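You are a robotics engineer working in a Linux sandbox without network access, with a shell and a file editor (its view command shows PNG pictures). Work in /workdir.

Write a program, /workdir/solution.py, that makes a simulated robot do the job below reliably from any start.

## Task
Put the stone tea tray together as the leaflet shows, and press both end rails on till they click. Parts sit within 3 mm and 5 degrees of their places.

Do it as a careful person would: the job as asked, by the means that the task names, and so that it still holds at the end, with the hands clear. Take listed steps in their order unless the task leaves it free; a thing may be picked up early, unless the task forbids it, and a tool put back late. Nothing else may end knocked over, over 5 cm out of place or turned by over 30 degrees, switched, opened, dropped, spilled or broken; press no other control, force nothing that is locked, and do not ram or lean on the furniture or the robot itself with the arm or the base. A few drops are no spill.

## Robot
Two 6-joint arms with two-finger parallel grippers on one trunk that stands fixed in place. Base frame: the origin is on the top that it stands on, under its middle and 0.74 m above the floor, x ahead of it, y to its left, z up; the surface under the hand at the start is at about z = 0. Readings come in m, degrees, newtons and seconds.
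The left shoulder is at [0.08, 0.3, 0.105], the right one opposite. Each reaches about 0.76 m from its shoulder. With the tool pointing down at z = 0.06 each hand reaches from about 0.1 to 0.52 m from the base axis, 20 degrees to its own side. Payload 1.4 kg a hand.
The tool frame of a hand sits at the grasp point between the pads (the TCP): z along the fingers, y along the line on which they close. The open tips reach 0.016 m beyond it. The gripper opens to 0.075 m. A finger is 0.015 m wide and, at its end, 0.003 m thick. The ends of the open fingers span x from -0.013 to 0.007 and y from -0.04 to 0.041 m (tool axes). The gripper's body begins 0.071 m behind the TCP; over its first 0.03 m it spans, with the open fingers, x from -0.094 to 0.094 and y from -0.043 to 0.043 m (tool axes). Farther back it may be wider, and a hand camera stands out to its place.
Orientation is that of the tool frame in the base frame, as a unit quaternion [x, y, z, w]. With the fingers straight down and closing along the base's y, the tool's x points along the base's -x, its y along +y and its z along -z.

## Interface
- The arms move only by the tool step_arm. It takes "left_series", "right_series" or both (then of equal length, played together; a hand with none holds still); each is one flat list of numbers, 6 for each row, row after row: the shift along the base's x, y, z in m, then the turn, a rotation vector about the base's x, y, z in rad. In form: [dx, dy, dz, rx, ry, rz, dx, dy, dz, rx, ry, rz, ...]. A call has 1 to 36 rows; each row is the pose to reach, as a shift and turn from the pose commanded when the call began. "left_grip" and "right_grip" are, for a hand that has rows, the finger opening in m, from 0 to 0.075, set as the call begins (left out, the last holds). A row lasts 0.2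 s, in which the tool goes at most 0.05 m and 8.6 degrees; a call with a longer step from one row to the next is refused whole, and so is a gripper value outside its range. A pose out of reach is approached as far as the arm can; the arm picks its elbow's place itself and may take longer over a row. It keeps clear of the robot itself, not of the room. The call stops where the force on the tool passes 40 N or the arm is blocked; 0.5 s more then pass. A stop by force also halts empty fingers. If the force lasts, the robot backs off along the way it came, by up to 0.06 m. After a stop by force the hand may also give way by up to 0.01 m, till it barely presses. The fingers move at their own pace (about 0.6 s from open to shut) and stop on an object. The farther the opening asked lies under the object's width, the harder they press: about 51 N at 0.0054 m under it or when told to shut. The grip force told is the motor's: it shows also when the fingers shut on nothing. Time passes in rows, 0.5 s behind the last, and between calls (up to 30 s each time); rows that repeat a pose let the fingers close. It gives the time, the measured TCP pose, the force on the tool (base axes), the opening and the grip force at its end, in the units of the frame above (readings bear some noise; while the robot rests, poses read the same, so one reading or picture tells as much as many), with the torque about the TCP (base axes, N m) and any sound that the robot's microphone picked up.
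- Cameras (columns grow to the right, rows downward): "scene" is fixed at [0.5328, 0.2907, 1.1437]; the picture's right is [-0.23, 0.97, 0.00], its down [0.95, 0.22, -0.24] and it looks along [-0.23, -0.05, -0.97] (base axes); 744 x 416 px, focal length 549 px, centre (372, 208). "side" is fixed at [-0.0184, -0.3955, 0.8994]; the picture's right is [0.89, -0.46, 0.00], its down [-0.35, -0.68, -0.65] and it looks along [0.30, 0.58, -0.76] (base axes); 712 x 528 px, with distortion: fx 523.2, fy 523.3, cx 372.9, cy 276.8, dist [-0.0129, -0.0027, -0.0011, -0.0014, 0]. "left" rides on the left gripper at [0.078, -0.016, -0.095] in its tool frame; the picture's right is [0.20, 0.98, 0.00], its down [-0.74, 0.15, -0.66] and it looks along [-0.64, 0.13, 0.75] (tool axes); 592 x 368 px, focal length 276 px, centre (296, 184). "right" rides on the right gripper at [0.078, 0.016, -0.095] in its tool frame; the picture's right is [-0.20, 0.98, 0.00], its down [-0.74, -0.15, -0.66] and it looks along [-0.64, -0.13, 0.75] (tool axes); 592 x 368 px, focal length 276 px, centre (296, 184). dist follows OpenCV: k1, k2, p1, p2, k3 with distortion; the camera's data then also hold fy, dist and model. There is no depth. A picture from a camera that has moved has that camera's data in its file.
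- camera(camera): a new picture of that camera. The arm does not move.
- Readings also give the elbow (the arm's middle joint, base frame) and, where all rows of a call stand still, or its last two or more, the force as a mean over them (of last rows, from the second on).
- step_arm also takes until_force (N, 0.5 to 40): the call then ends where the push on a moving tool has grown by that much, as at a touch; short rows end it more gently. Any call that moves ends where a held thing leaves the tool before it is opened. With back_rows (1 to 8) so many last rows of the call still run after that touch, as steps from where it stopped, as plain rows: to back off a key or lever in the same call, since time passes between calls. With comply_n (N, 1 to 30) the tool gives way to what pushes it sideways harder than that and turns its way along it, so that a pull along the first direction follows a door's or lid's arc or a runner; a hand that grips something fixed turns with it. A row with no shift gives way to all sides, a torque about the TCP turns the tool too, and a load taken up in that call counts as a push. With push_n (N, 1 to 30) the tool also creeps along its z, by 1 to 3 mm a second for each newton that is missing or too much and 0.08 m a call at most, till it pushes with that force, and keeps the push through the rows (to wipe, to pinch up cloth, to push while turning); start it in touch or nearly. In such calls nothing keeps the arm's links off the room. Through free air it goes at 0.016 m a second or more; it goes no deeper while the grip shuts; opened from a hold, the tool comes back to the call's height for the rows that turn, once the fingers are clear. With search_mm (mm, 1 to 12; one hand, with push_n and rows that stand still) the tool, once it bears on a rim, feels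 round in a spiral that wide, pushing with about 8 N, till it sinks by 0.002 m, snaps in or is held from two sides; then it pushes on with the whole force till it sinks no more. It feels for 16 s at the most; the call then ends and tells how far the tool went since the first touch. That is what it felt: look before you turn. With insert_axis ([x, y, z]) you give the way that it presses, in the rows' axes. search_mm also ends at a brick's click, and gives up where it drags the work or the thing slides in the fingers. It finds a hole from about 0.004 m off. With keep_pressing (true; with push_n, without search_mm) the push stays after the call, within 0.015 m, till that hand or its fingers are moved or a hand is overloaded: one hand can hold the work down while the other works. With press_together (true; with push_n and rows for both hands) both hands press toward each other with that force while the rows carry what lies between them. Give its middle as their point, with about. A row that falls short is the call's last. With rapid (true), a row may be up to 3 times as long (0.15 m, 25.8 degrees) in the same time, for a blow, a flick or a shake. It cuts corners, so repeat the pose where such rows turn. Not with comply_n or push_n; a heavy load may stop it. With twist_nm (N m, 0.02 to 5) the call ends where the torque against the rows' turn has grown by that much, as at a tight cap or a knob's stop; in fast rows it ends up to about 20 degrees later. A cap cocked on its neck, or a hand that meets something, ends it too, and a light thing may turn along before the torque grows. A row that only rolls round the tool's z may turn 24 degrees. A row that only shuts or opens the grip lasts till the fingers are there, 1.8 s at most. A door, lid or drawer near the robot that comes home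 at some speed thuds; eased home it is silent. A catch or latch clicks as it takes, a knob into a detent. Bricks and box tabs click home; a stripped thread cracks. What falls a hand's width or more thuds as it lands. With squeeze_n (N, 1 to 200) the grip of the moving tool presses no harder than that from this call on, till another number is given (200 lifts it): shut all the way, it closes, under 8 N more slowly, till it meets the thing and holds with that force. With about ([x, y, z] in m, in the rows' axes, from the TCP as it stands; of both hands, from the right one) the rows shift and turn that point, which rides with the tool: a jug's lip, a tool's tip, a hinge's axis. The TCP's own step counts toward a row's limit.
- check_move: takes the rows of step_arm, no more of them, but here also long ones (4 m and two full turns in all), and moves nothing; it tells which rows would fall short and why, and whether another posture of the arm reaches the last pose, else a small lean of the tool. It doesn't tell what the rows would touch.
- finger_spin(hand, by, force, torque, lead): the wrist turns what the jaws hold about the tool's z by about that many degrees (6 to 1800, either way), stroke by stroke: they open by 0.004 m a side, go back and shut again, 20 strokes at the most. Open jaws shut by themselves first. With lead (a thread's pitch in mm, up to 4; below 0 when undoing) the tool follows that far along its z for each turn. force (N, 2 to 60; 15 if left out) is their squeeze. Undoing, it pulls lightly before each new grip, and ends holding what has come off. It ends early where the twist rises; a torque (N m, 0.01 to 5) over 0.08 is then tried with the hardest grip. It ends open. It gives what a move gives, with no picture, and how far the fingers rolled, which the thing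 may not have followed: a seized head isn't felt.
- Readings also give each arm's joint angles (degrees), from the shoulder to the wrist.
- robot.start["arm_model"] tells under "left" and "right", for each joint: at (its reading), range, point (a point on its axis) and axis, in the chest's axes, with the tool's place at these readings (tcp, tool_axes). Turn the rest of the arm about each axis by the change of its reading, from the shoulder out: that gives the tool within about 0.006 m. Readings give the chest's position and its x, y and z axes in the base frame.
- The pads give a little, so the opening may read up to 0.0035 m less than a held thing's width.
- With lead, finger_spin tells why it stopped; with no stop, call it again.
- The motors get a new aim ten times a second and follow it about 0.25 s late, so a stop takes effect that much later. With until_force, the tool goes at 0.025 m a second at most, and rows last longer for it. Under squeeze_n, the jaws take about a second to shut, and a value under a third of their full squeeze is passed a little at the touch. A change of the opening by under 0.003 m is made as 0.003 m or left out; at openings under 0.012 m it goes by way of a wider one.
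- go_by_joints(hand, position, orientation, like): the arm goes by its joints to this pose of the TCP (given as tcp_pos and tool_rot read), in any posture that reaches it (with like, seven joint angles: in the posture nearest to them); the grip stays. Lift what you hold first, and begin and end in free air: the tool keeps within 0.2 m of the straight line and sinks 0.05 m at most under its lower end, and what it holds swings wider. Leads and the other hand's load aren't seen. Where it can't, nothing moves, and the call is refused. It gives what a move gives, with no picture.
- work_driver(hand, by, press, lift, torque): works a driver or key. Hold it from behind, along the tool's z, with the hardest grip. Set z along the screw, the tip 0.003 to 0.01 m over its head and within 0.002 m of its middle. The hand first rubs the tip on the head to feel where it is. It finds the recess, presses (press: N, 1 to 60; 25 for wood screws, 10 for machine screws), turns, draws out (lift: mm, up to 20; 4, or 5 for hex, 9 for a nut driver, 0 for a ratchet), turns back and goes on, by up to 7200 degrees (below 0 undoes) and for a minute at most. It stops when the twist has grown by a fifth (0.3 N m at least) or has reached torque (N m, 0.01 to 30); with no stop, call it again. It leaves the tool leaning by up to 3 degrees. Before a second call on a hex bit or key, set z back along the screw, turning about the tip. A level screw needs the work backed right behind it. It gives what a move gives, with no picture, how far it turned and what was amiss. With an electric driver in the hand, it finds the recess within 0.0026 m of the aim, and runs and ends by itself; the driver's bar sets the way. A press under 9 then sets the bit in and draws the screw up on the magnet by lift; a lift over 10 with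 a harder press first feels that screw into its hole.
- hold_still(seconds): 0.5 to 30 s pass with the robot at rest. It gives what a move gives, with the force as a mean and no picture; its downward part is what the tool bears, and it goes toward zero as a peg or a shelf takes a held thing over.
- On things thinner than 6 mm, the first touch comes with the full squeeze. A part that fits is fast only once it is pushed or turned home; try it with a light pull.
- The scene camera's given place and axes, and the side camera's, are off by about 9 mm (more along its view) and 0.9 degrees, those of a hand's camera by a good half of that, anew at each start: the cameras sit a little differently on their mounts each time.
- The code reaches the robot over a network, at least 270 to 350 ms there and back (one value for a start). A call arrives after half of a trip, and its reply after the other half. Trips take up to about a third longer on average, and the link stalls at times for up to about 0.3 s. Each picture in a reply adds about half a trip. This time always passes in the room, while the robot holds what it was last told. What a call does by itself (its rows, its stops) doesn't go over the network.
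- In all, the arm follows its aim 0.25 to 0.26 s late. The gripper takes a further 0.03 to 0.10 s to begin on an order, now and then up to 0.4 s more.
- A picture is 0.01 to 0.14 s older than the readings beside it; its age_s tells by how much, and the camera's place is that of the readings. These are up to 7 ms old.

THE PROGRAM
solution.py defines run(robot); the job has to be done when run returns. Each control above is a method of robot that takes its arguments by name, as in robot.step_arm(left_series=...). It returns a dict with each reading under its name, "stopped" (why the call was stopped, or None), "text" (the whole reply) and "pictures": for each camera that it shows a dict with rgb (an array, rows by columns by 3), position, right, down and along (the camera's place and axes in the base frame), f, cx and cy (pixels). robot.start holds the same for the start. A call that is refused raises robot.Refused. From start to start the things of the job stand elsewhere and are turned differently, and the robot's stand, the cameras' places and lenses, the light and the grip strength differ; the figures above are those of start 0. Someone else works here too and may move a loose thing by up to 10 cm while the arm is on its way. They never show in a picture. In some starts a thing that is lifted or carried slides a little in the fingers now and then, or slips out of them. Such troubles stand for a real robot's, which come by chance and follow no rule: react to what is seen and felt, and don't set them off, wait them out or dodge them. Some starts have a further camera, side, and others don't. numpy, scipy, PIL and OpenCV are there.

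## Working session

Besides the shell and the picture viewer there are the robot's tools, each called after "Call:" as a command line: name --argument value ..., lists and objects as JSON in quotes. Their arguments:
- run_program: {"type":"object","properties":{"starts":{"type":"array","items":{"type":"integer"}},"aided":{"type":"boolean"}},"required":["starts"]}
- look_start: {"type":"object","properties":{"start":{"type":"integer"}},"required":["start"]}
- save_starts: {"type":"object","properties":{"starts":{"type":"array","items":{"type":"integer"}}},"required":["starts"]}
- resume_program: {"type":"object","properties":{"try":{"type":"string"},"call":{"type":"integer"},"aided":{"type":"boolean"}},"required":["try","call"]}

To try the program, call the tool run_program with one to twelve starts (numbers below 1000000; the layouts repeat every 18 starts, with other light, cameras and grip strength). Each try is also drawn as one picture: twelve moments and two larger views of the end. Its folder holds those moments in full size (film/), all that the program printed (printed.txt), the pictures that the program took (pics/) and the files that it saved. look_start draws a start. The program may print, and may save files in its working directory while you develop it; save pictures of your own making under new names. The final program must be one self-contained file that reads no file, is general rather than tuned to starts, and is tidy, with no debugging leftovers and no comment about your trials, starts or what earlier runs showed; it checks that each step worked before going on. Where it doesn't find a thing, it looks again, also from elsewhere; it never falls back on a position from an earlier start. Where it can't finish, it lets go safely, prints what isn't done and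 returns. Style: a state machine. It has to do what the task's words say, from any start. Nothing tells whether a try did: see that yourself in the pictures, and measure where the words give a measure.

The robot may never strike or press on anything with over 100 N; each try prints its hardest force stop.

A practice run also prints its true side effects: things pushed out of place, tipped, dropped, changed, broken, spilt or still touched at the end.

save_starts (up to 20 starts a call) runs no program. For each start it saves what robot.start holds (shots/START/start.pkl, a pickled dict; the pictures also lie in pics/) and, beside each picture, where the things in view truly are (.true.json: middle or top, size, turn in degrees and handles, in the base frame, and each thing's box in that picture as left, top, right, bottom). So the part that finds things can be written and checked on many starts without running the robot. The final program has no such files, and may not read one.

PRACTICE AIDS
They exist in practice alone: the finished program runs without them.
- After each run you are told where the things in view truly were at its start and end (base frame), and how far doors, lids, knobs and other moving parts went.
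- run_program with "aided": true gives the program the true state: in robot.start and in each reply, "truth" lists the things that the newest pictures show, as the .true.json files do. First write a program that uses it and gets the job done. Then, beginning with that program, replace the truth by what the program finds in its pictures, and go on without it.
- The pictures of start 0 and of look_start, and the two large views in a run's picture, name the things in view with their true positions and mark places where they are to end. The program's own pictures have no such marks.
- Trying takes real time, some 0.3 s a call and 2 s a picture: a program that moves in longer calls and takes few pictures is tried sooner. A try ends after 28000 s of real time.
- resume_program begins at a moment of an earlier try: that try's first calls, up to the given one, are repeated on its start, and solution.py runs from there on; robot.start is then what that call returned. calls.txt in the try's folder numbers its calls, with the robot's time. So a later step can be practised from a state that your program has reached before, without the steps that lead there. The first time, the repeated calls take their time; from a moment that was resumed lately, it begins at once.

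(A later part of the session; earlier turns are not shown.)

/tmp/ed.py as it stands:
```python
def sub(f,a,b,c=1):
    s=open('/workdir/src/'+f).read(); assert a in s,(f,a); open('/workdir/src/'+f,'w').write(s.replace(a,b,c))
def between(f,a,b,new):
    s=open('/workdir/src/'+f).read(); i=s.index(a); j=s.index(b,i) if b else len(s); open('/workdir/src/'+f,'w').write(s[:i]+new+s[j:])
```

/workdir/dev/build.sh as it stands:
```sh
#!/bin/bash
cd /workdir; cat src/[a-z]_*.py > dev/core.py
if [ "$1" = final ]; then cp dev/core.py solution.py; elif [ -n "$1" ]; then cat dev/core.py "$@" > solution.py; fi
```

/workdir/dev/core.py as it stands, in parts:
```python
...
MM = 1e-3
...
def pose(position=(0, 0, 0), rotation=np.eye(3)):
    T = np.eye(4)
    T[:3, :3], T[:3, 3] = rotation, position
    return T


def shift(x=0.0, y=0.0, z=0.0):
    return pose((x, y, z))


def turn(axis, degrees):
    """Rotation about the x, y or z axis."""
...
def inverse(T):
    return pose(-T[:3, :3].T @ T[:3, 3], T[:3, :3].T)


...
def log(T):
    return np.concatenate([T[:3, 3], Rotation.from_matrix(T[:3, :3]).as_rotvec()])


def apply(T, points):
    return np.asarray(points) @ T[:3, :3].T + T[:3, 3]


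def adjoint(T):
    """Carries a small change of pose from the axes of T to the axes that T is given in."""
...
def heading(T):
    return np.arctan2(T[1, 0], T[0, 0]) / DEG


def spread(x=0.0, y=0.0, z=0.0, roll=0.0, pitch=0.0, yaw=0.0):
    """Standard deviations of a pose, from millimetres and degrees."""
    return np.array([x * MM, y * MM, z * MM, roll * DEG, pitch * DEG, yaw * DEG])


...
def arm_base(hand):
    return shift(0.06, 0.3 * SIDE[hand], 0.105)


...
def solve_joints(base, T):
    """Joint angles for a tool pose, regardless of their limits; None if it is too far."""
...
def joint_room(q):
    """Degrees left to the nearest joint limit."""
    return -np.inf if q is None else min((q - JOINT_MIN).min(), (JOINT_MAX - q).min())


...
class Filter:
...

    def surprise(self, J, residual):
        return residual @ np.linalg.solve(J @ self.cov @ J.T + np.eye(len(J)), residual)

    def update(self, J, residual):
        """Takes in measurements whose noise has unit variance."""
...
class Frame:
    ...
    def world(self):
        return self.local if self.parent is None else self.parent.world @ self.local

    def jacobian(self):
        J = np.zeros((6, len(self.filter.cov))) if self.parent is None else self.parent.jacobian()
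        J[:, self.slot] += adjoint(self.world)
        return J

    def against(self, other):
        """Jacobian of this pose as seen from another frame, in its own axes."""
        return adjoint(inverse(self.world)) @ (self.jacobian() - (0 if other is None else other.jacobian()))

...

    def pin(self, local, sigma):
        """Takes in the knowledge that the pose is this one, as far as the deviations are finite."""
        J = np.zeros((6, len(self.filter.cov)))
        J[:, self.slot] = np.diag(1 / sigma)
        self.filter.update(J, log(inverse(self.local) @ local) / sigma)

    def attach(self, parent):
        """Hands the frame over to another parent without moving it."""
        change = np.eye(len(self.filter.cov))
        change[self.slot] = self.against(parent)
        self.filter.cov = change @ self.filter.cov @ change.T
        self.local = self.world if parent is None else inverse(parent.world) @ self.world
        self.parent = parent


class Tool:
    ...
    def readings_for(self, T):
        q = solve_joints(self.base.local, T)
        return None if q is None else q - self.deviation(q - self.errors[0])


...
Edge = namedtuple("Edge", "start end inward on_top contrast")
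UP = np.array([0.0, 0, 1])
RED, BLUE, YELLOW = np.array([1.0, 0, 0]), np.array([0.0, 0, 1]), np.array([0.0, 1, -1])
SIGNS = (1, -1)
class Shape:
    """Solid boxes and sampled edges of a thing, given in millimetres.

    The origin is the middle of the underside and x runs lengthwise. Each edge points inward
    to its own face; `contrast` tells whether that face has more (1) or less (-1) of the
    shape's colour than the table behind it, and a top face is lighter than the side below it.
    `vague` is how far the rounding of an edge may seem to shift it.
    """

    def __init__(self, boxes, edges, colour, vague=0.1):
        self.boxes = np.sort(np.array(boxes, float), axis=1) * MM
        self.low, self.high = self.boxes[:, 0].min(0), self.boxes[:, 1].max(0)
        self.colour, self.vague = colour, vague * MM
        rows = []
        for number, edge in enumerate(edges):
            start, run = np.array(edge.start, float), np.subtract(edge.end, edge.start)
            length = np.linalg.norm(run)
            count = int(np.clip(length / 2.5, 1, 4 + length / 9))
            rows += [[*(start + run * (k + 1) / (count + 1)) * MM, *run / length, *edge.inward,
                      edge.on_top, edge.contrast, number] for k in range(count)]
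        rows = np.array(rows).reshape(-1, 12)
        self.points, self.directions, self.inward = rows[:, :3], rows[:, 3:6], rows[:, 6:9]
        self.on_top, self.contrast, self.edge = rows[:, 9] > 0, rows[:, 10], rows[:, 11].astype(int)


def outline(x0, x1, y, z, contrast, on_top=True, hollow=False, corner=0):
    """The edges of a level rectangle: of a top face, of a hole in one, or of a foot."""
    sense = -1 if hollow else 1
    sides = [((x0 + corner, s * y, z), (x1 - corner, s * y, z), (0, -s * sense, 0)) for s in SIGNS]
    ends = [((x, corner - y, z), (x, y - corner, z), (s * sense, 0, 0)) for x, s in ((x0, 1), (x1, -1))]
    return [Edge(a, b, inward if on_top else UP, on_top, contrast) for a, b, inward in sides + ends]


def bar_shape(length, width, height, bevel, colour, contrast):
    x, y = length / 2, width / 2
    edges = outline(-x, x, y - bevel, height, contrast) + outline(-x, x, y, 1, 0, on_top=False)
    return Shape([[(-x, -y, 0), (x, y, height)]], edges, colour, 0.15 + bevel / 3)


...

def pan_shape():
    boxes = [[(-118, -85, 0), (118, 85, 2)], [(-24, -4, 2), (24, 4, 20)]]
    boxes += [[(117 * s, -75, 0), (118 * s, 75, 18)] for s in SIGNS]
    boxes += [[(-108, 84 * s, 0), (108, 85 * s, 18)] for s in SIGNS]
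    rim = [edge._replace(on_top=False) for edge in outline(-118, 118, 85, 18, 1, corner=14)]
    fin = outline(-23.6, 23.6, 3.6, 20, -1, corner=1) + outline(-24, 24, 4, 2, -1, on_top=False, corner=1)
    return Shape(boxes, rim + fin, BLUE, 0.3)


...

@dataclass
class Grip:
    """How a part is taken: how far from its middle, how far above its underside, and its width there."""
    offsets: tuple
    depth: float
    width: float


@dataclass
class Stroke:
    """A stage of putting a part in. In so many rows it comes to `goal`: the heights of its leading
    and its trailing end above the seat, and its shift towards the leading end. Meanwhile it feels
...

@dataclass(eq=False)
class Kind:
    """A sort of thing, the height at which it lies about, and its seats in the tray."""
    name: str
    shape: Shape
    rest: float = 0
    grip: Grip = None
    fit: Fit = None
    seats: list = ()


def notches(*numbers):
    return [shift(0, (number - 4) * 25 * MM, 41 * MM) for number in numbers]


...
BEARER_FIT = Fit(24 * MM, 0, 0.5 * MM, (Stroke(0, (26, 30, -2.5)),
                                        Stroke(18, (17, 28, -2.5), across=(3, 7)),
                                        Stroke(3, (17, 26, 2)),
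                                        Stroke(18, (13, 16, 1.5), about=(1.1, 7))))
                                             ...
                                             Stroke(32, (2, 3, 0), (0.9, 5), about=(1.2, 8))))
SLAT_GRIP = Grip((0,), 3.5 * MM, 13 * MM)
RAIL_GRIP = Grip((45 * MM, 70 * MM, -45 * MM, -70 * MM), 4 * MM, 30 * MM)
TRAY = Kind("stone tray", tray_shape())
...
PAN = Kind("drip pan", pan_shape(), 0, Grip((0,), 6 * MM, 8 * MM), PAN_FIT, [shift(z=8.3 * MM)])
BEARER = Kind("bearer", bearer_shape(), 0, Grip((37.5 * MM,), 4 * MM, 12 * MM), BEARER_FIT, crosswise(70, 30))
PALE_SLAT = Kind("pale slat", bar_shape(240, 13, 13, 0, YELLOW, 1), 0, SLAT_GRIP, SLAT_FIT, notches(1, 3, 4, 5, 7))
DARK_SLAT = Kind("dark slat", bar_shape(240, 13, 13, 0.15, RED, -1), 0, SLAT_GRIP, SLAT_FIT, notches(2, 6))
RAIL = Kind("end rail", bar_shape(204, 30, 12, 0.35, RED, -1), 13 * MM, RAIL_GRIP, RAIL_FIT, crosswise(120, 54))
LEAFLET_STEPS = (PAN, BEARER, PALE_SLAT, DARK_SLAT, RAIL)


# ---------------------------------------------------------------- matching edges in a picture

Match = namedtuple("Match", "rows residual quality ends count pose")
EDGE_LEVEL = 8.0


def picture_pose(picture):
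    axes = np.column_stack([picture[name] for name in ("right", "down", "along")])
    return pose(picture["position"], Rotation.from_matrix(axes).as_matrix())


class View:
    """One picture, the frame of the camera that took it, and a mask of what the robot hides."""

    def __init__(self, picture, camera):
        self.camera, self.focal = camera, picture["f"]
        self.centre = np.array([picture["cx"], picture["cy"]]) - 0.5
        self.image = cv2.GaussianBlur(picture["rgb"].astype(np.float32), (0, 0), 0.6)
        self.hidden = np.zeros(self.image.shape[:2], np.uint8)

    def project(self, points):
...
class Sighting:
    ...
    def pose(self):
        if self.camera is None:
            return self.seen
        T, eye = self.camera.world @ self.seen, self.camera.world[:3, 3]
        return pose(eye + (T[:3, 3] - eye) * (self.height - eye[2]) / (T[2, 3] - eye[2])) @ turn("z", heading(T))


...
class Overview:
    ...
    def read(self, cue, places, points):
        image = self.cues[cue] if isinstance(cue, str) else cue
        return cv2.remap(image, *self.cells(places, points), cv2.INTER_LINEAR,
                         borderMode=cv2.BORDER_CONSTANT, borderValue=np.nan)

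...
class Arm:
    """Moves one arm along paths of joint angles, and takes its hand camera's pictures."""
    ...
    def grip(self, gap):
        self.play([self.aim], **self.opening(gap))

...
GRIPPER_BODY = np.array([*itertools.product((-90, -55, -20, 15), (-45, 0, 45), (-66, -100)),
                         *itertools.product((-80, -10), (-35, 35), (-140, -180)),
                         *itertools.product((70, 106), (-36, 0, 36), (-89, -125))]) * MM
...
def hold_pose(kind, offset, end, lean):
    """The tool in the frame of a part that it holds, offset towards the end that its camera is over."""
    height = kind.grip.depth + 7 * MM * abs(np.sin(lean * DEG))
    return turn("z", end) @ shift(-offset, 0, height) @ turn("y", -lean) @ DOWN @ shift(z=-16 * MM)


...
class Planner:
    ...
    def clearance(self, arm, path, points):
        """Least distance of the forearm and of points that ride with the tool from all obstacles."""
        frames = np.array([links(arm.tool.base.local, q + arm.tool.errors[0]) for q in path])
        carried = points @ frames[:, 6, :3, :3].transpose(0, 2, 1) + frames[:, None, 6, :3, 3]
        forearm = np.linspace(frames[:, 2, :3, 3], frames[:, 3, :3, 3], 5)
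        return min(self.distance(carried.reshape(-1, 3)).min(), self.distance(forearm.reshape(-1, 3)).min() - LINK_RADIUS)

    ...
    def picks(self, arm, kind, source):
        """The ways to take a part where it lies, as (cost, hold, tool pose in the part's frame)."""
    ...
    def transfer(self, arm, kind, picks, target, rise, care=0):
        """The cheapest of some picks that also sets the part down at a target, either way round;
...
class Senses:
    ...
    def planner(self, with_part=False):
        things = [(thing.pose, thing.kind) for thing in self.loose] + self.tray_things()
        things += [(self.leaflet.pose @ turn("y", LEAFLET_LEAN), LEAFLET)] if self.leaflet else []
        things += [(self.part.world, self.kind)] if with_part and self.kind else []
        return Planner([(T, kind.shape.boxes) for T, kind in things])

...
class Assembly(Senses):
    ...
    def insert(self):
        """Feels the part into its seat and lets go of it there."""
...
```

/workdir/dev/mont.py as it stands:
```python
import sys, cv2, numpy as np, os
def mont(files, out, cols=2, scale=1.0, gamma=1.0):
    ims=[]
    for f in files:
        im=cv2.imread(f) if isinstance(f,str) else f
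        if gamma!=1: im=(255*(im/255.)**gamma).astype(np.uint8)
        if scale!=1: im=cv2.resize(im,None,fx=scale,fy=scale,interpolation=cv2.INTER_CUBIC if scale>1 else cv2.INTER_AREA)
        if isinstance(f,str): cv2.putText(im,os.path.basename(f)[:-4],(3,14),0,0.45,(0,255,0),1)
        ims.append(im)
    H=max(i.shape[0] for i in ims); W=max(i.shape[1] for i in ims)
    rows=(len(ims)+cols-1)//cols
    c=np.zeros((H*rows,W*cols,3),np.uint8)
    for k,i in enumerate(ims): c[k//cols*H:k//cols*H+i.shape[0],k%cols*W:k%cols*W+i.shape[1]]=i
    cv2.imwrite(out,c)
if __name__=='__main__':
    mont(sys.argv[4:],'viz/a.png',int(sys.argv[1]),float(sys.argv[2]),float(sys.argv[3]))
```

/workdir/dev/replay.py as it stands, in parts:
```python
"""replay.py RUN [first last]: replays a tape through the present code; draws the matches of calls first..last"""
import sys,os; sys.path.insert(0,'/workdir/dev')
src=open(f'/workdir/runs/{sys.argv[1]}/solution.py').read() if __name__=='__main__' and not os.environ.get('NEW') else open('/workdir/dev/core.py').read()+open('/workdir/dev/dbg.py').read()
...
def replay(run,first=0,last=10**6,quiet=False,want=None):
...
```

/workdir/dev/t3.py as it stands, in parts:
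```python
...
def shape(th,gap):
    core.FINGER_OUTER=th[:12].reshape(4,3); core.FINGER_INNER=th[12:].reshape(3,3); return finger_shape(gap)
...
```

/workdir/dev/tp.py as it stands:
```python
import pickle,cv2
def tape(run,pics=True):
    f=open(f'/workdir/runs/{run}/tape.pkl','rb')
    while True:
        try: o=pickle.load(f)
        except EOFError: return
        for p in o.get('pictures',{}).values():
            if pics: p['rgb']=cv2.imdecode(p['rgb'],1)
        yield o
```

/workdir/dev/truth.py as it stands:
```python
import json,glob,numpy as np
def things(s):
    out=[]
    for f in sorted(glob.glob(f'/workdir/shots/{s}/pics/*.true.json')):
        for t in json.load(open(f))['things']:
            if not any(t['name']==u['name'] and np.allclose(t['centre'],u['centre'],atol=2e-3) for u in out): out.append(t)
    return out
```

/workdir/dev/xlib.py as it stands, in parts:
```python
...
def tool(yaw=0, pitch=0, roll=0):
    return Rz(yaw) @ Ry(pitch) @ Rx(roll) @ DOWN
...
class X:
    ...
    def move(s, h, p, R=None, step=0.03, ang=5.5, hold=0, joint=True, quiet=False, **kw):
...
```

```bash
cd /workdir && grep -n "survey\|plan end" runs/020_start4/log.txt | sed 's/pale([^)]*)//g; s/dark([^)]*)//g' | cut -c1-220 | head -8; cat > /tmp/q5.py <<'E'
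import sys; sys.argv=['x','020_start4']
sys.path.insert(0,'/workdir/dev')
import os; os.environ['NEW']='1'
from replay import *
import core
A,_=replay('020_start4',0,558,True)
Arm.clears_itself=lambda s,q: True
print(A.part.world[:3,3],heading(A.part.world),A.tray.world[:3,3],heading(A.tray.world),A.todo[0].seat[:3,3]); P=A.planner()
for arm in A.arms:
    pk=list(P.picks(arm,RAIL,A.part.world)); print(arm.hand,len(pk))
    for c,h,p in sorted(pk,key=lambda e:e[0])[:12]:
        print('  %.1f'%c,(h[:3,3]*1e3).round(),h[:3,2].round(2),arm.tool.readings_for(A.part.world@p).round(),'%.1f'%P.transfer(arm,RAIL,[(c,h,p)],A.tray.world@A.todo[0].seat,.02).cost)
E
python3 /tmp/q5.py; cat > /tmp/q6.py <<'E'
import sys; sys.path.insert(0,'/workdir/dev')
from tp import tape
import collections
c=collections.Counter()
for n,o in enumerate(tape('020_start4',False)):
    if n>1030: break
    if n>558 and o['call'][0]=='check_move': c[o['text'][:260]]+=1
for t,k in c.most_common(6): print(k,t)
E
python3 /tmp/q6.py
```

```text
3:7 22    survey leaflet drip(363,357,3|129)    bear(366,479,4|117)   bear(301,549,18|116) end (122,130,82|90)  end (197,199,92|80)  rail(194,-46,90|110)
178:174 428    survey leaflet     end (141,121,81|88) end (216,187,92|79)   rail(210,-57,90|111)
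428:531 1116    plan end rail left cost 0.5  lean 0 off 45 roll 0 at [216. 188.]
460:1027 1359    survey leaflet end (141,124,81|87) rail(217,187,93|113) rail(210,-57,90|110)
466:1277 1359    survey leaflet end (140,121,81|89) rail(210,-57,89|111) rail(217,187,92|111)
472:1530 1537    survey leaflet end (140,122,81|84) rail(216,189,92|112) rail(210,-55,89|112)
478:1822 1641    survey leaflet end (140,122,81|87) rail(217,184,92|112) rail(210,-58,89|110)
484:2062 1641    survey leaflet end (140,121,81|87) rail(217,189,92|112) rail(210,-56,89|111)
Setback: the pale slat is not under the hand.
[0.14 0.12 0.01] 81.83919810607775 [ 0.4  0.1 -0. ] 171.77304210286746 [-0.12  0.    0.05]
left 39
  0.4 [45. -0. 20.] [ 0.  0. -1.] [-62. -11. 136.  58.   1. -39.] inf
  0.4 [42. -0. 21.] [ 0.17 -0.   -0.98] [-66.  -2. 130.  63.   6. -34.] inf
  1.4 [47. -0. 21.] [-0.14  0.   -0.99] [-57. -18. 140.  55.  -5. -44.] inf
  1.5 [67. -0. 21.] [ 0.17 -0.   -0.98] [-63.  -7. 135.  63.   6. -38.] inf
  1.5 [70. -0. 20.] [ 0.  0. -1.] [-57. -16. 140.  59.   1. -44.] inf
  1.6 [40. -0. 21.] [ 0.34 -0.   -0.94] [-70.   8. 124.  68.  10. -30.] inf
  2.0 [-45.   0.  20.] [ 0.  0. -1.] [-73.   6. 120.  57.   0. -28.] inf
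  2.3 [72. -0. 21.] [-0.14  0.   -0.99] [-51. -23. 143.  57.  -5. -49.] inf
  2.4 [-48.   0.  21.] [ 0.17 -0.   -0.98] [-75.  15. 111.  66.   4. -26.] inf
  2.6 [65. -0. 21.] [ 0.34 -0.   -0.94] [-67.   3. 130.  67.  11. -33.] inf
  2.7 [-43.   0.  21.] [-0.14  0.   -0.99] [-70.  -1. 126.  51.  -3. -30.] inf
  3.0 [-70.   0.  20.] [ 0.  0. -1.] [-75.  11. 114.  58.   0. -26.] inf
right 18
  0.0 [-45.   0.  20.] [ 0.  0. -1.] [80. 37. 76. 65.  0.  3.] inf
  0.6 [-47.   0.  21.] [ 0.14  0.   -0.99] [79. 28. 88. 53.  1.  3.] inf
  1.0 [-70.   0.  20.] [ 0.  0. -1.] [79. 31. 85. 61.  0.  3.] inf
  1.5 [-67.   0.  21.] [-0.17  0.   -0.98] [80. 42. 70. 76. -0.  3.] inf
  1.6 [-72.   0.  21.] [ 0.14  0.   -0.99] [79. 23. 96. 50.  1.  3.] inf
  2.6 [-49.   0.  21.] [ 0.28  0.   -0.96] [ 79.  20. 100.  41.   1.   3.] inf
  2.7 [43.  0. 21.] [ 0.14  0.   -0.99] [80. 52. 48. 69.  1.  3.] inf
  3.6 [-74.   0.  21.] [ 0.28  0.   -0.96] [ 79.  15. 107.  39.   1.   3.] inf
  4.6 [41.  0. 21.] [ 0.28  0.   -0.96] [80. 41. 68. 52.  1.  3.] inf
  5.8 [-52.   0.  21.] [ 0.41  0.   -0.91] [ 79.  14. 110.  29.   2.   3.] inf
  6.1 [66.  0. 21.] [ 0.28  0.   -0.96] [80. 48. 55. 58.  1.  3.] inf
  6.8 [-77.   0.  21.] [ 0.41  0.   -0.91] [ 79.   9. 116.  28.   2.   3.] inf
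395 every row is in reach
2 left hand would fall short: row 7, 8 (row 7: the arm would meet the robot's body; short by 0.012 m and 9.0 degrees; another posture of the arm reaches the last pose)
2 left hand would fall short: row 6, 7, 8 (row 6: the arm would meet the robot's body; short by 0.009 m and 8.0 degrees; another posture of the arm reaches the last pose)
2 left hand would fall short: row 6, 7, 8 (row 6: the arm would meet the robot's body; short by 0.006 m and 6.0 degrees; another posture of the arm reaches the last pose)
1 right hand would fall short: row 7 (row 7: joint 6 at its end (1 is at the shoulder); short by 0.072 m and 204.0 degrees; another posture of the arm reaches the last pose)
1 left hand would fall short: row 7, 8 (row 7: the arm would meet the robot's body; short by 0.025 m and 22.0 degrees; another posture of the arm reaches the last pose)
```

```bash
cd /workdir && cat >> /tmp/q5.py <<'E'
seat=A.tray.world@A.todo[0].seat; print('seat',seat[:3,3],'leaflet',A.leaflet.pose[:3,3],heading(A.leaflet.pose),[ (t['centre'],t['yaw'],t.get('size')) for t in A.robot.truth if 'leaf' in t['name']])
for arm in A.arms:
  for off,end,lean in itertools.product((0.045,-0.045),(0,180),(0,8,-10,16,-20)):
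    T=seat@hold_pose(RAIL,off,end,lean); q=arm.tool.readings_for(T)
    if q is not None: print(arm.hand,off,end,lean,q.round(),'room %.1f'%joint_room(q),'body %.1f'%(1e3*P.clearance(arm,[q],GRIPPER_BODY)))
E
python3 /tmp/q5.py | sed -n '/^seat/,$p'; python3 - <<'E'
import sys; sys.path.insert(0,'/workdir/dev')
from truth import things
import numpy as np
for s in range(18):
    t=[x for x in things(s) if x['name']=='stone tea tray'][0]; l=[x for x in things(s) if 'leaf' in x['name']]
    print(s,t['centre'][:2],t['yaw'],l and (l[0]['centre'],l[0]['yaw']))
E
```

```text
seat [0.52 0.08 0.05] leaflet [0.58 0.06 0.  ] -2.0104353939829425 [([0.684, 0.065, 0.133], -91.0, [0.42, 0.193, 0.265])]
right -0.045 0 -20 [  28.   53.   44.   68.   16. -127.] room -9.3 body 73.2
0 [0.372, 0.24] -85.0 ([0.615, 0.241, 0.133], -94.0)
1 [0.433, 0.239] -92.0 ([0.675, 0.178, 0.133], -94.0)
2 [0.389, 0.217] -97.0 ([0.643, 0.259, 0.133], -92.0)
3 [0.432, 0.174] -94.0 ([0.672, 0.267, 0.133], -90.0)
4 [0.408, 0.098] -8.0 ([0.684, 0.065, 0.133], -91.0)
5 [0.387, 0.176] -90.0 ([0.64, 0.297, 0.133], -88.0)
6 [0.409, -0.203] 5.0 []
7 [0.367, 0.24] -97.0 []
8 [0.405, 0.174] -83.0 ([0.69, 0.228, 0.133], -88.0)
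9 [0.341, 0.223] -108.0 ([0.63, 0.231, 0.133], -97.0)
10 [0.414, 0.157] 86.0 ([0.678, 0.113, 0.133], -94.0)
11 [0.414, 0.16] -91.0 ([0.643, 0.171, 0.133], -92.0)
12 [0.432, 0.169] -84.0 ([0.696, 0.262, 0.133], -90.0)
13 [0.411, 0.151] -88.0 ([0.682, 0.298, 0.133], -85.0)
14 [0.363, 0.148] 177.0 ([0.643, 0.105, 0.133], -94.0)
15 [0.366, 0.164] -92.0 ([0.664, 0.213, 0.133], -90.0)
16 [0.398, 0.242] -92.0 ([0.657, 0.211, 0.133], -91.0)
17 [0.365, 0.226] 68.0 ([0.633, 0.251, 0.133], -88.0)
```

View /workdir/runs/020_start4/film.png

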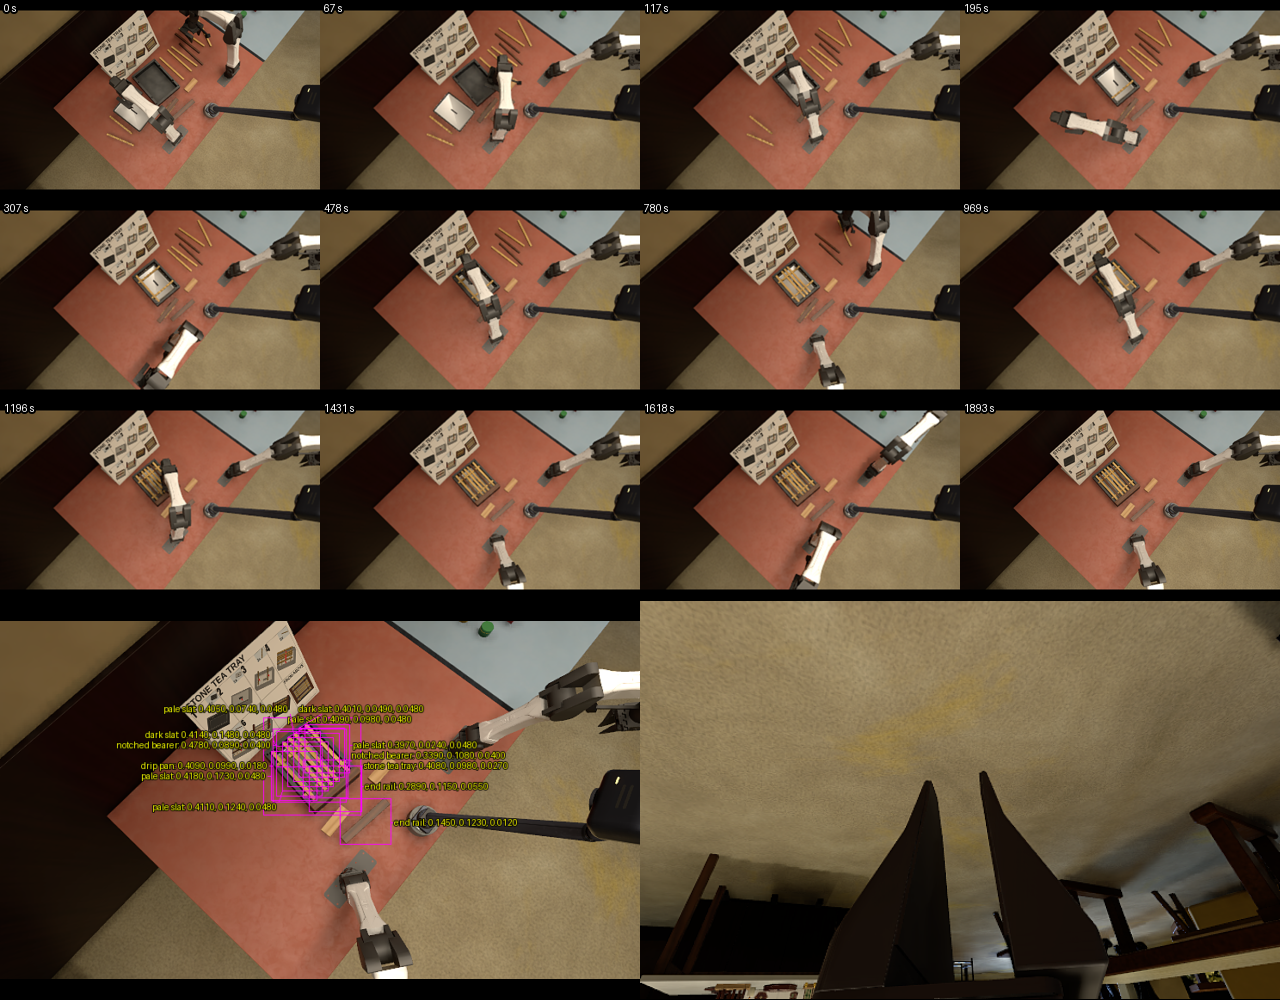

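```bash
cd /workdir && dev/build.sh && cat dev/t7.py | head -40; cat > /tmp/m1.py <<'E'
import sys; sys.path.insert(0,'/workdir/dev')
from core import *
from truth import things
np.set_printoptions(precision=0,suppress=True,linewidth=200)
def slack(base,T):
    # how much farther out the pose may be before q4>86 or the elbow is straight
    o=(T-base)[:2,3]; o/=np.linalg.norm(o)
    for d in range(-60,61,2):
        q=solve_joints(base,shift(*o*d*MM)@T)
        if joint_room(q)<2: return d-2
    return 60
for s in range(18):
    t=[x for x in things(s) if x['name']=='stone tea tray'][0]; tray=shift(*t['centre'][:2])@turn('z',t['yaw']); base=arm_base('left' if t['centre'][1]>0 else 'right'); txt=''
    for kind in LEAFLET_STEPS:
        for offs in ([kind.grip.offsets] if kind is not RAIL else [kind.grip.offsets[:2],kind.grip.offsets]):
            txt+=' %s %d'%(kind.name[:4],min(max(min(slack(base,shift(z=z)@tray@seat@hold_pose(kind,o,e,l)) for z in (0,kind.fit.entry+.01)) for o in offs for e in (0,180) for l in (0,8,-10)) for seat in kind.seats))
    print(s,txt)
E
python3 /tmp/m1.py
```

```text
from t1 import *
from truth import things
class R: pass
KN={k.name:k for k in (PAN,PALE_SLAT,DARK_SLAT,RAIL,BLOCK,TRAY)}; KN.update({'notched bearer':BEARER,'stone tea tray':TRAY})
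def tpose(t):
    k=KN[t['name']]; return shift(*t['centre'][:2],k.rest)@turn('z',t['yaw']+(90 if k in(BEARER,RAIL) else 0))
if __name__=='__main__':
  for s in map(int,sys.argv[1:]):
    r=R(); r.start=pickle.load(open(f'shots/{s}/start.pkl','rb')); F=Filter(); arms=[Arm(r,F,h) for h in SIDE]; T=things(s)
    loose=[(KN[t['name']],tpose(t)) for t in T if t['name'] in KN]; tray=[p for k,p in loose if k is TRAY][0]
    lf=([t for t in T if 'leaflet' in t['name']]+[dict(centre=[.67,-.2],yaw=-90)])[0]; L=shift(*lf['centre'][:2])@turn('z',lf['yaw']+90)
    if L[0,0]<0: L=L@turn('z',180)
    L=L@shift(-.0965)@turn('y',36); main=min(arms,key=lambda a:np.linalg.norm(a.base[:2,3]-tray[:2,3])); txt=''; placed=[]; t0=time.time()
    for k in LEAFLET_STEPS:
        txt+=' '+k.name[:4]+':'
        for seat in k.seats:
            c=[e for e in loose if e[0] is k]
            if not c: txt+=' none'; continue
            e=min(c,key=lambda e:np.linalg.norm(e[1][:2,3]-main.base[:2,3])); loose=[u for u in loose if u is not e]
            P=Planner([(L,LEAFLET_BOX)]+[(p,u.shape.boxes) for u,p in loose+placed]); S=tray@seat
            pl=P.transfer(main,k,P.picks(main,k,e[1]),S,k.grip.entry+.01)
            ln=lambda pl:np.arccos(-pl.hold[2,2])/DEG
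            txt+=' %.1f'%pl.cost
            if pl.cost>EASY:
                pl=P.relay(arms,k,e[1],main,S); txt+='>%s%.1f'%(pl.arm and pl.arm.hand[0],pl.cost)
            placed.append((k,S))
    print(s,'%.0fs'%(time.time()-t0),txt)
0  drip 60 bear 60 pale 60 dark 60 end  60 end  60
1  drip 60 bear 60 pale 20 dark 46 end  60 end  60
2  drip 60 bear 60 pale 58 dark 60 end  60 end  60
3  drip 60 bear 60 pale 20 dark 46 end  60 end  60
4  drip 60 bear 24 pale 34 dark 46 end  -36 end  -30
5  drip 60 bear 60 pale 60 dark 60 end  60 end  60
6  drip 60 bear 48 pale 60 dark 60 end  -12 end  -12
7  drip 60 bear 60 pale 60 dark 60 end  60 end  60
8  drip 60 bear 60 pale 60 dark 60 end  60 end  60
9  drip 60 bear 60 pale 60 dark 60 end  60 end  60
10  drip 60 bear 60 pale 36 dark 60 end  60 end  60
11  drip 60 bear 60 pale 44 dark 60 end  60 end  60
12  drip 60 bear 60 pale 40 dark 60 end  54 end  54
13  drip 60 bear 60 pale 52 dark 60 end  60 end  60
14  drip 60 bear 60 pale 60 dark 60 end  30 end  34
15  drip 60 bear 60 pale 60 dark 60 end  60 end  60
16  drip 60 bear 60 pale 56 dark 60 end  60 end  60
17  drip 60 bear 60 pale 60 dark 60 end  60 end  60
```

```bash
cd /workdir && python3 - <<'E'
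import sys; sys.path.insert(0,'/workdir/dev')
from truth import things
for t in things(0):
    if t['name'] in('notched bearer','end rail','drip pan','stone tea tray'): print({k:v for k,v in t.items() if k not in('box',)})
E
cp -r src /tmp/src_020
cat > /tmp/e1.py <<'E'
exec(open('/tmp/ed.py').read())
# ---- geometry
sub('a_geom.py','''    def pin(self, local, sigma):''','''    def move(self, offset):
        """Takes another frame on the same body for this one."""
        self.filter.transform(self.slot, np.eye(len(self.filter.cov))[self.slot].T.dot(adjoint(inverse(offset)).T).T)
        self.local = self.local @ offset

    def pin(self, local, sigma):''')
sub('a_geom.py','''        self.filter.transform(self.slot, np.eye(len(self.filter.cov))[self.slot].T.dot(adjoint(inverse(offset)).T).T)
''','''        self.filter.replace(self.slot, adjoint(inverse(offset)) @ self.filter.select(self.slot))
''')
sub('a_geom.py','''        J = np.zeros((6, len(self.filter.cov)))
        J[:, self.slot] = np.diag(1 / sigma)
        self.filter.update(J, log(inverse(self.local) @ local) / sigma)
''','''        self.filter.update(self.filter.select(self.slot) / sigma[:, None], log(inverse(self.local) @ local) / sigma)
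''')
sub('a_geom.py','''        change = np.eye(len(self.filter.cov))
        change[self.slot] = self.against(parent)
        self.filter.cov = change @ self.filter.cov @ change.T
''','''        self.filter.replace(self.slot, self.against(parent))
''')
sub('a_geom.py','''    def surprise(self, J, residual):''','''    def select(self, slot):
        return np.eye(len(self.cov))[slot]

    def replace(self, slot, J):
        """Makes a member a linear function of all that was estimated so far."""
        change = np.eye(len(self.cov))
        change[slot] = J
        self.cov = change @ self.cov @ change.T

    def surprise(self, J, residual):''')
sub('a_geom.py','''def spread(x=0.0''','''def level(T, height=0.0):
    """The level pose with the same place on the table and the same heading."""
    return shift(*T[:2, 3], height) @ turn("z", heading(T))


def apart(A, B):
    """Distance between two poses as seen from above."""
    return np.linalg.norm((A - B)[:2, 3])


def spread(x=0.0''')
# ---- shapes
sub('b_shapes.py','''    `vague` is how far the rounding of an edge may seem to shift it.
    """

    def __init__(self, boxes, edges, colour, vague=0.1):''','''    `vague` is how far the rounding of an edge may seem to shift it, and `pegs` are pale spots.
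    """

    def __init__(self, boxes, edges, colour, vague=0.1, pegs=()):''')
sub('b_shapes.py','''        self.colour, self.vague = colour, vague * MM
''','''        self.colour, self.vague, self.pegs = colour, vague * MM, np.reshape(pegs, (-1, 3)) * MM
''')
between('b_shapes.py','def bar_shape','def pan_shape','''def bar_shape(length, width, height, bevel, colour, contrast, pegs=()):
    x, y = length / 2, width / 2
    edges = outline(-x, x, y - bevel, height, contrast) + outline(-x, x, y, 1, 0, on_top=False)
    return Shape([[(-x, -y, 0), (x, y, height)]], edges, colour, 0.15 + bevel / 3, pegs)


TOOTH_ENDS = [-95.5] + [notch + s * 7 for notch in range(-75, 76, 25) for s in (-1, 1)] + [95.5]
TEETH = list(zip(TOOTH_ENDS[::2], TOOTH_ENDS[1::2]))
NOTCHES = list(zip(TOOTH_ENDS[1::2], TOOTH_ENDS[2::2]))


def bearer_shape():
    boxes, edges = [[(-95.5, -6, 0), (95.5, 6, 11)]], outline(-95.5, 95.5, 6, 2.2, 0, on_top=False)
    for x0, x1 in TEETH:
        boxes.append([(x0, -6, 11), (x1, 6, 17.8)])
        edges += outline(x0, x1, 6, 17.8, 1)
    for x0, x1 in NOTCHES:
        edges += outline(x0, x1, 6, 11, 1)
    return Shape(boxes, edges, YELLOW)


def comb_shape():
    """A bearer on its side."""
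    boxes = [[(-95.5, -1.5, 0), (95.5, 9.5, 12)]] + [[(x0, -9.5, 0), (x1, -1.5, 12)] for x0, x1 in TEETH]
    corners = [(x, y) for x0, x1 in TEETH for x, y in ((x0, -1.5), (x0, -9), (x1, -9), (x1, -1.5))]
    corners = np.array([(x, y, 12) for x, y in corners + [(95.5, 9.5), (-95.5, 9.5), corners[0]]])
    edges = [Edge(a, b, np.cross(UP, np.sign(b - a)), True, 1) for a, b in zip(corners, corners[1:])]
    return Shape(boxes, edges + [Edge((-95.5, 9.5, 1), (95.5, 9.5, 1), UP, False, 0)], YELLOW, 0.2)


''')
between('b_shapes.py','@dataclass\nclass Grip','@dataclass\nclass Stroke','''@dataclass
class Grip:
    """How a part is taken: how far from its middle, how far above its underside, and its width there.
    The spare offsets do for carrying it, but not for putting it in."""
    offsets: tuple
    depth: float
    width: float
    spare: tuple = ()


''')
between('b_shapes.py','@dataclass(eq=False)','def notches','''@dataclass(eq=False)
class Kind:
    """A sort of thing, the height at which it lies about, and its seats in the tray. A part that
    has fallen over is a kind of its own, with the pose of the `upright` part in its frame."""
    name: str
    shape: Shape
    rest: float = 0
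    grip: Grip = None
    fit: Fit = None
    seats: list = ()
    upright: np.ndarray = None


''')
sub('b_shapes.py','''SLAT_GRIP = Grip((0,), 3.5 * MM, 13 * MM)
''','''BEARER_GRIP = Grip((37.5 * MM,), 4 * MM, 12 * MM, (-37.5 * MM, 62.5 * MM, -62.5 * MM))
SLAT_GRIP = Grip((0,), 3.5 * MM, 13 * MM, (45 * MM, -45 * MM, 95 * MM, -95 * MM))
''')
sub('b_shapes.py','Grip((37.5 * MM,), 4 * MM, 12 * MM), BEARER_FIT','BEARER_GRIP, BEARER_FIT')
sub('b_shapes.py','''LEAFLET_STEPS = (PAN, BEARER, PALE_SLAT, DARK_SLAT, RAIL)
''','''LEAFLET_STEPS = (PAN, BEARER, PALE_SLAT, DARK_SLAT, RAIL)


def fallen(kind, shape, roll):
    """The postures of a part that has rolled on to its side or its back."""
    width, height = (shape.high - shape.low)[1:]
    upright = shift(z=height / 2) @ turn("x", roll) @ shift(z=-(width if roll == 90 else height) / 2)
    grip = Grip(kind.grip.offsets + kind.grip.spare, max(3 * MM, height - 12 * MM), width)
    lying = Kind(kind.name, shape, grip=grip, upright=upright)
    return [(lying, shift(z=-kind.rest) @ turn("z", end)) for end in range(0, 360, 2 * roll)]


def tipped(side):
    """A rail that leans on its pegs and one long edge."""
    return shift(0, side * 15 * MM, -RAIL.rest) @ turn("x", -side * 42) @ shift(0, -side * 15 * MM)


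POSTURES = {kind: [(kind, np.eye(4))] for kind in LEAFLET_STEPS}
POSTURES[BEARER] += fallen(BEARER, comb_shape(), 90) + fallen(BEARER, bar_shape(191, 12, 19, 0, YELLOW, 1), 180)
POSTURES[RAIL] += [(RAIL, tipped(side)) for side in SIGNS]
POSTURES[RAIL] += fallen(RAIL, bar_shape(204, 12, 30, 0.35, RED, -1, [(95 * s, 13, 15) for s in SIGNS]), 90)
POSTURES[RAIL] += fallen(RAIL, bar_shape(204, 30, 12, 0.35, RED, -1, [(95 * s, 0, 20) for s in SIGNS]), 180)
''')
E
python3 /tmp/e1.py; dev/build.sh; cd dev; python3 -c "
from core import *
np.set_printoptions(precision=3,suppress=True)
for k in (BEARER,RAIL):
  for l,o in POSTURES[k]:
    T=shift(z=k.rest)@o@(l.upright if l.upright is not None else np.eye(4)); P=apply(T,[(0,s*k.shape.high[1],z) for s in SIGNS for z in (0,k.shape.high[2])]+[(0,0,-.011)]); print(k.name,(P[:,1:]*1e3).round(1).tolist(),l.grip)
"
```

```text
{'name': 'stone tea tray', 'centre': [0.372, 0.24, 0.027], 'size': [0.27, 0.204, 0.054], 'yaw': -85.0, 'tilt': 0, 'foot_top_z': [0.0, 0.055]}
{'name': 'drip pan', 'centre': [0.33, 0.49, 0.01], 'size': [0.236, 0.17, 0.02], 'yaw': 0.0, 'tilt': 0, 'foot_top_z': [0.0, 0.02]}
{'name': 'notched bearer', 'centre': [0.257, 0.62, 0.01], 'size': [0.012, 0.191, 0.019], 'yaw': -90.0, 'tilt': 0, 'foot_top_z': [0.0, 0.019]}
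{'name': 'notched bearer', 'centre': [0.407, 0.662, 0.01], 'size': [0.012, 0.191, 0.019], 'yaw': -95.0, 'tilt': 0, 'foot_top_z': [0.0, 0.019]}
{'name': 'end rail', 'centre': [0.155, 0.388, 0.015], 'size': [0.03, 0.204, 0.023], 'yaw': -6.0, 'tilt': 0, 'foot_top_z': [0.003, 0.026]}
{'name': 'end rail', 'centre': [0.141, 0.084, 0.015], 'size': [0.03, 0.204, 0.023], 'yaw': 14.0, 'tilt': 0, 'foot_top_z': [0.003, 0.026]}
bearer [[6.0, 0.0], [6.0, 17.8], [-6.0, 0.0], [-6.0, 17.8], [0.0, -11.0]] Grip(offsets=(0.0375,), depth=0.004, width=0.012, spare=(-0.0375, 0.0625, -0.0625))
bearer [[9.5, 12.0], [-8.3, 12.0], [9.5, -0.0], [-8.3, 0.0], [20.5, 6.0]] Grip(offsets=(0.0375, -0.0375, 0.0625, -0.0625), depth=0.003, width=np.float64(0.019), spare=())
bearer [[-9.5, 12.0], [8.3, 12.0], [-9.5, -0.0], [8.3, 0.0], [-20.5, 6.0]] Grip(offsets=(0.0375, -0.0375, 0.0625, -0.0625), depth=0.003, width=np.float64(0.019), spare=())
bearer [[-6.0, 19.0], [-6.0, 1.2], [6.0, 19.0], [6.0, 1.2], [0.0, 30.0]] Grip(offsets=(0.0375, -0.0375, 0.0625, -0.0625), depth=np.float64(0.006999999999999999), width=np.float64(0.012), spare=())
end rail [[15.0, 13.0], [15.0, 25.0], [-15.0, 13.0], [-15.0, 25.0], [0.0, 2.0]] Grip(offsets=(0.045, 0.07, -0.045, -0.07), depth=0.004, width=0.03, spare=())
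end rail [[15.0, 0.0], [23.0, 8.9], [-7.3, 20.1], [0.7, 29.0], [-3.5, 1.9]] Grip(offsets=(0.045, 0.07, -0.045, -0.07), depth=0.004, width=0.03, spare=())
end rail [[7.3, 20.1], [-0.7, 29.0], [-15.0, 0.0], [-23.0, 8.9], [3.5, 1.9]] Grip(offsets=(0.045, 0.07, -0.045, -0.07), depth=0.004, width=0.03, spare=())
end rail [[6.0, 30.0], [-6.0, 30.0], [6.0, 0.0], [-6.0, 0.0], [17.0, 15.0]] Grip(offsets=(0.045, 0.07, -0.045, -0.07), depth=np.float64(0.018), width=np.float64(0.012), spare=())
end rail [[-6.0, 30.0], [6.0, 30.0], [-6.0, 0.0], [6.0, 0.0], [-17.0, 15.0]] Grip(offsets=(0.045, 0.07, -0.045, -0.07), depth=np.float64(0.018), width=np.float64(0.012), spare=())
end rail [[-15.0, 12.0], [-15.0, 0.0], [15.0, 12.0], [15.0, -0.0], [0.0, 23.0]] Grip(offsets=(0.045, 0.07, -0.045, -0.07), depth=0.003, width=np.float64(0.03), spare=())
```

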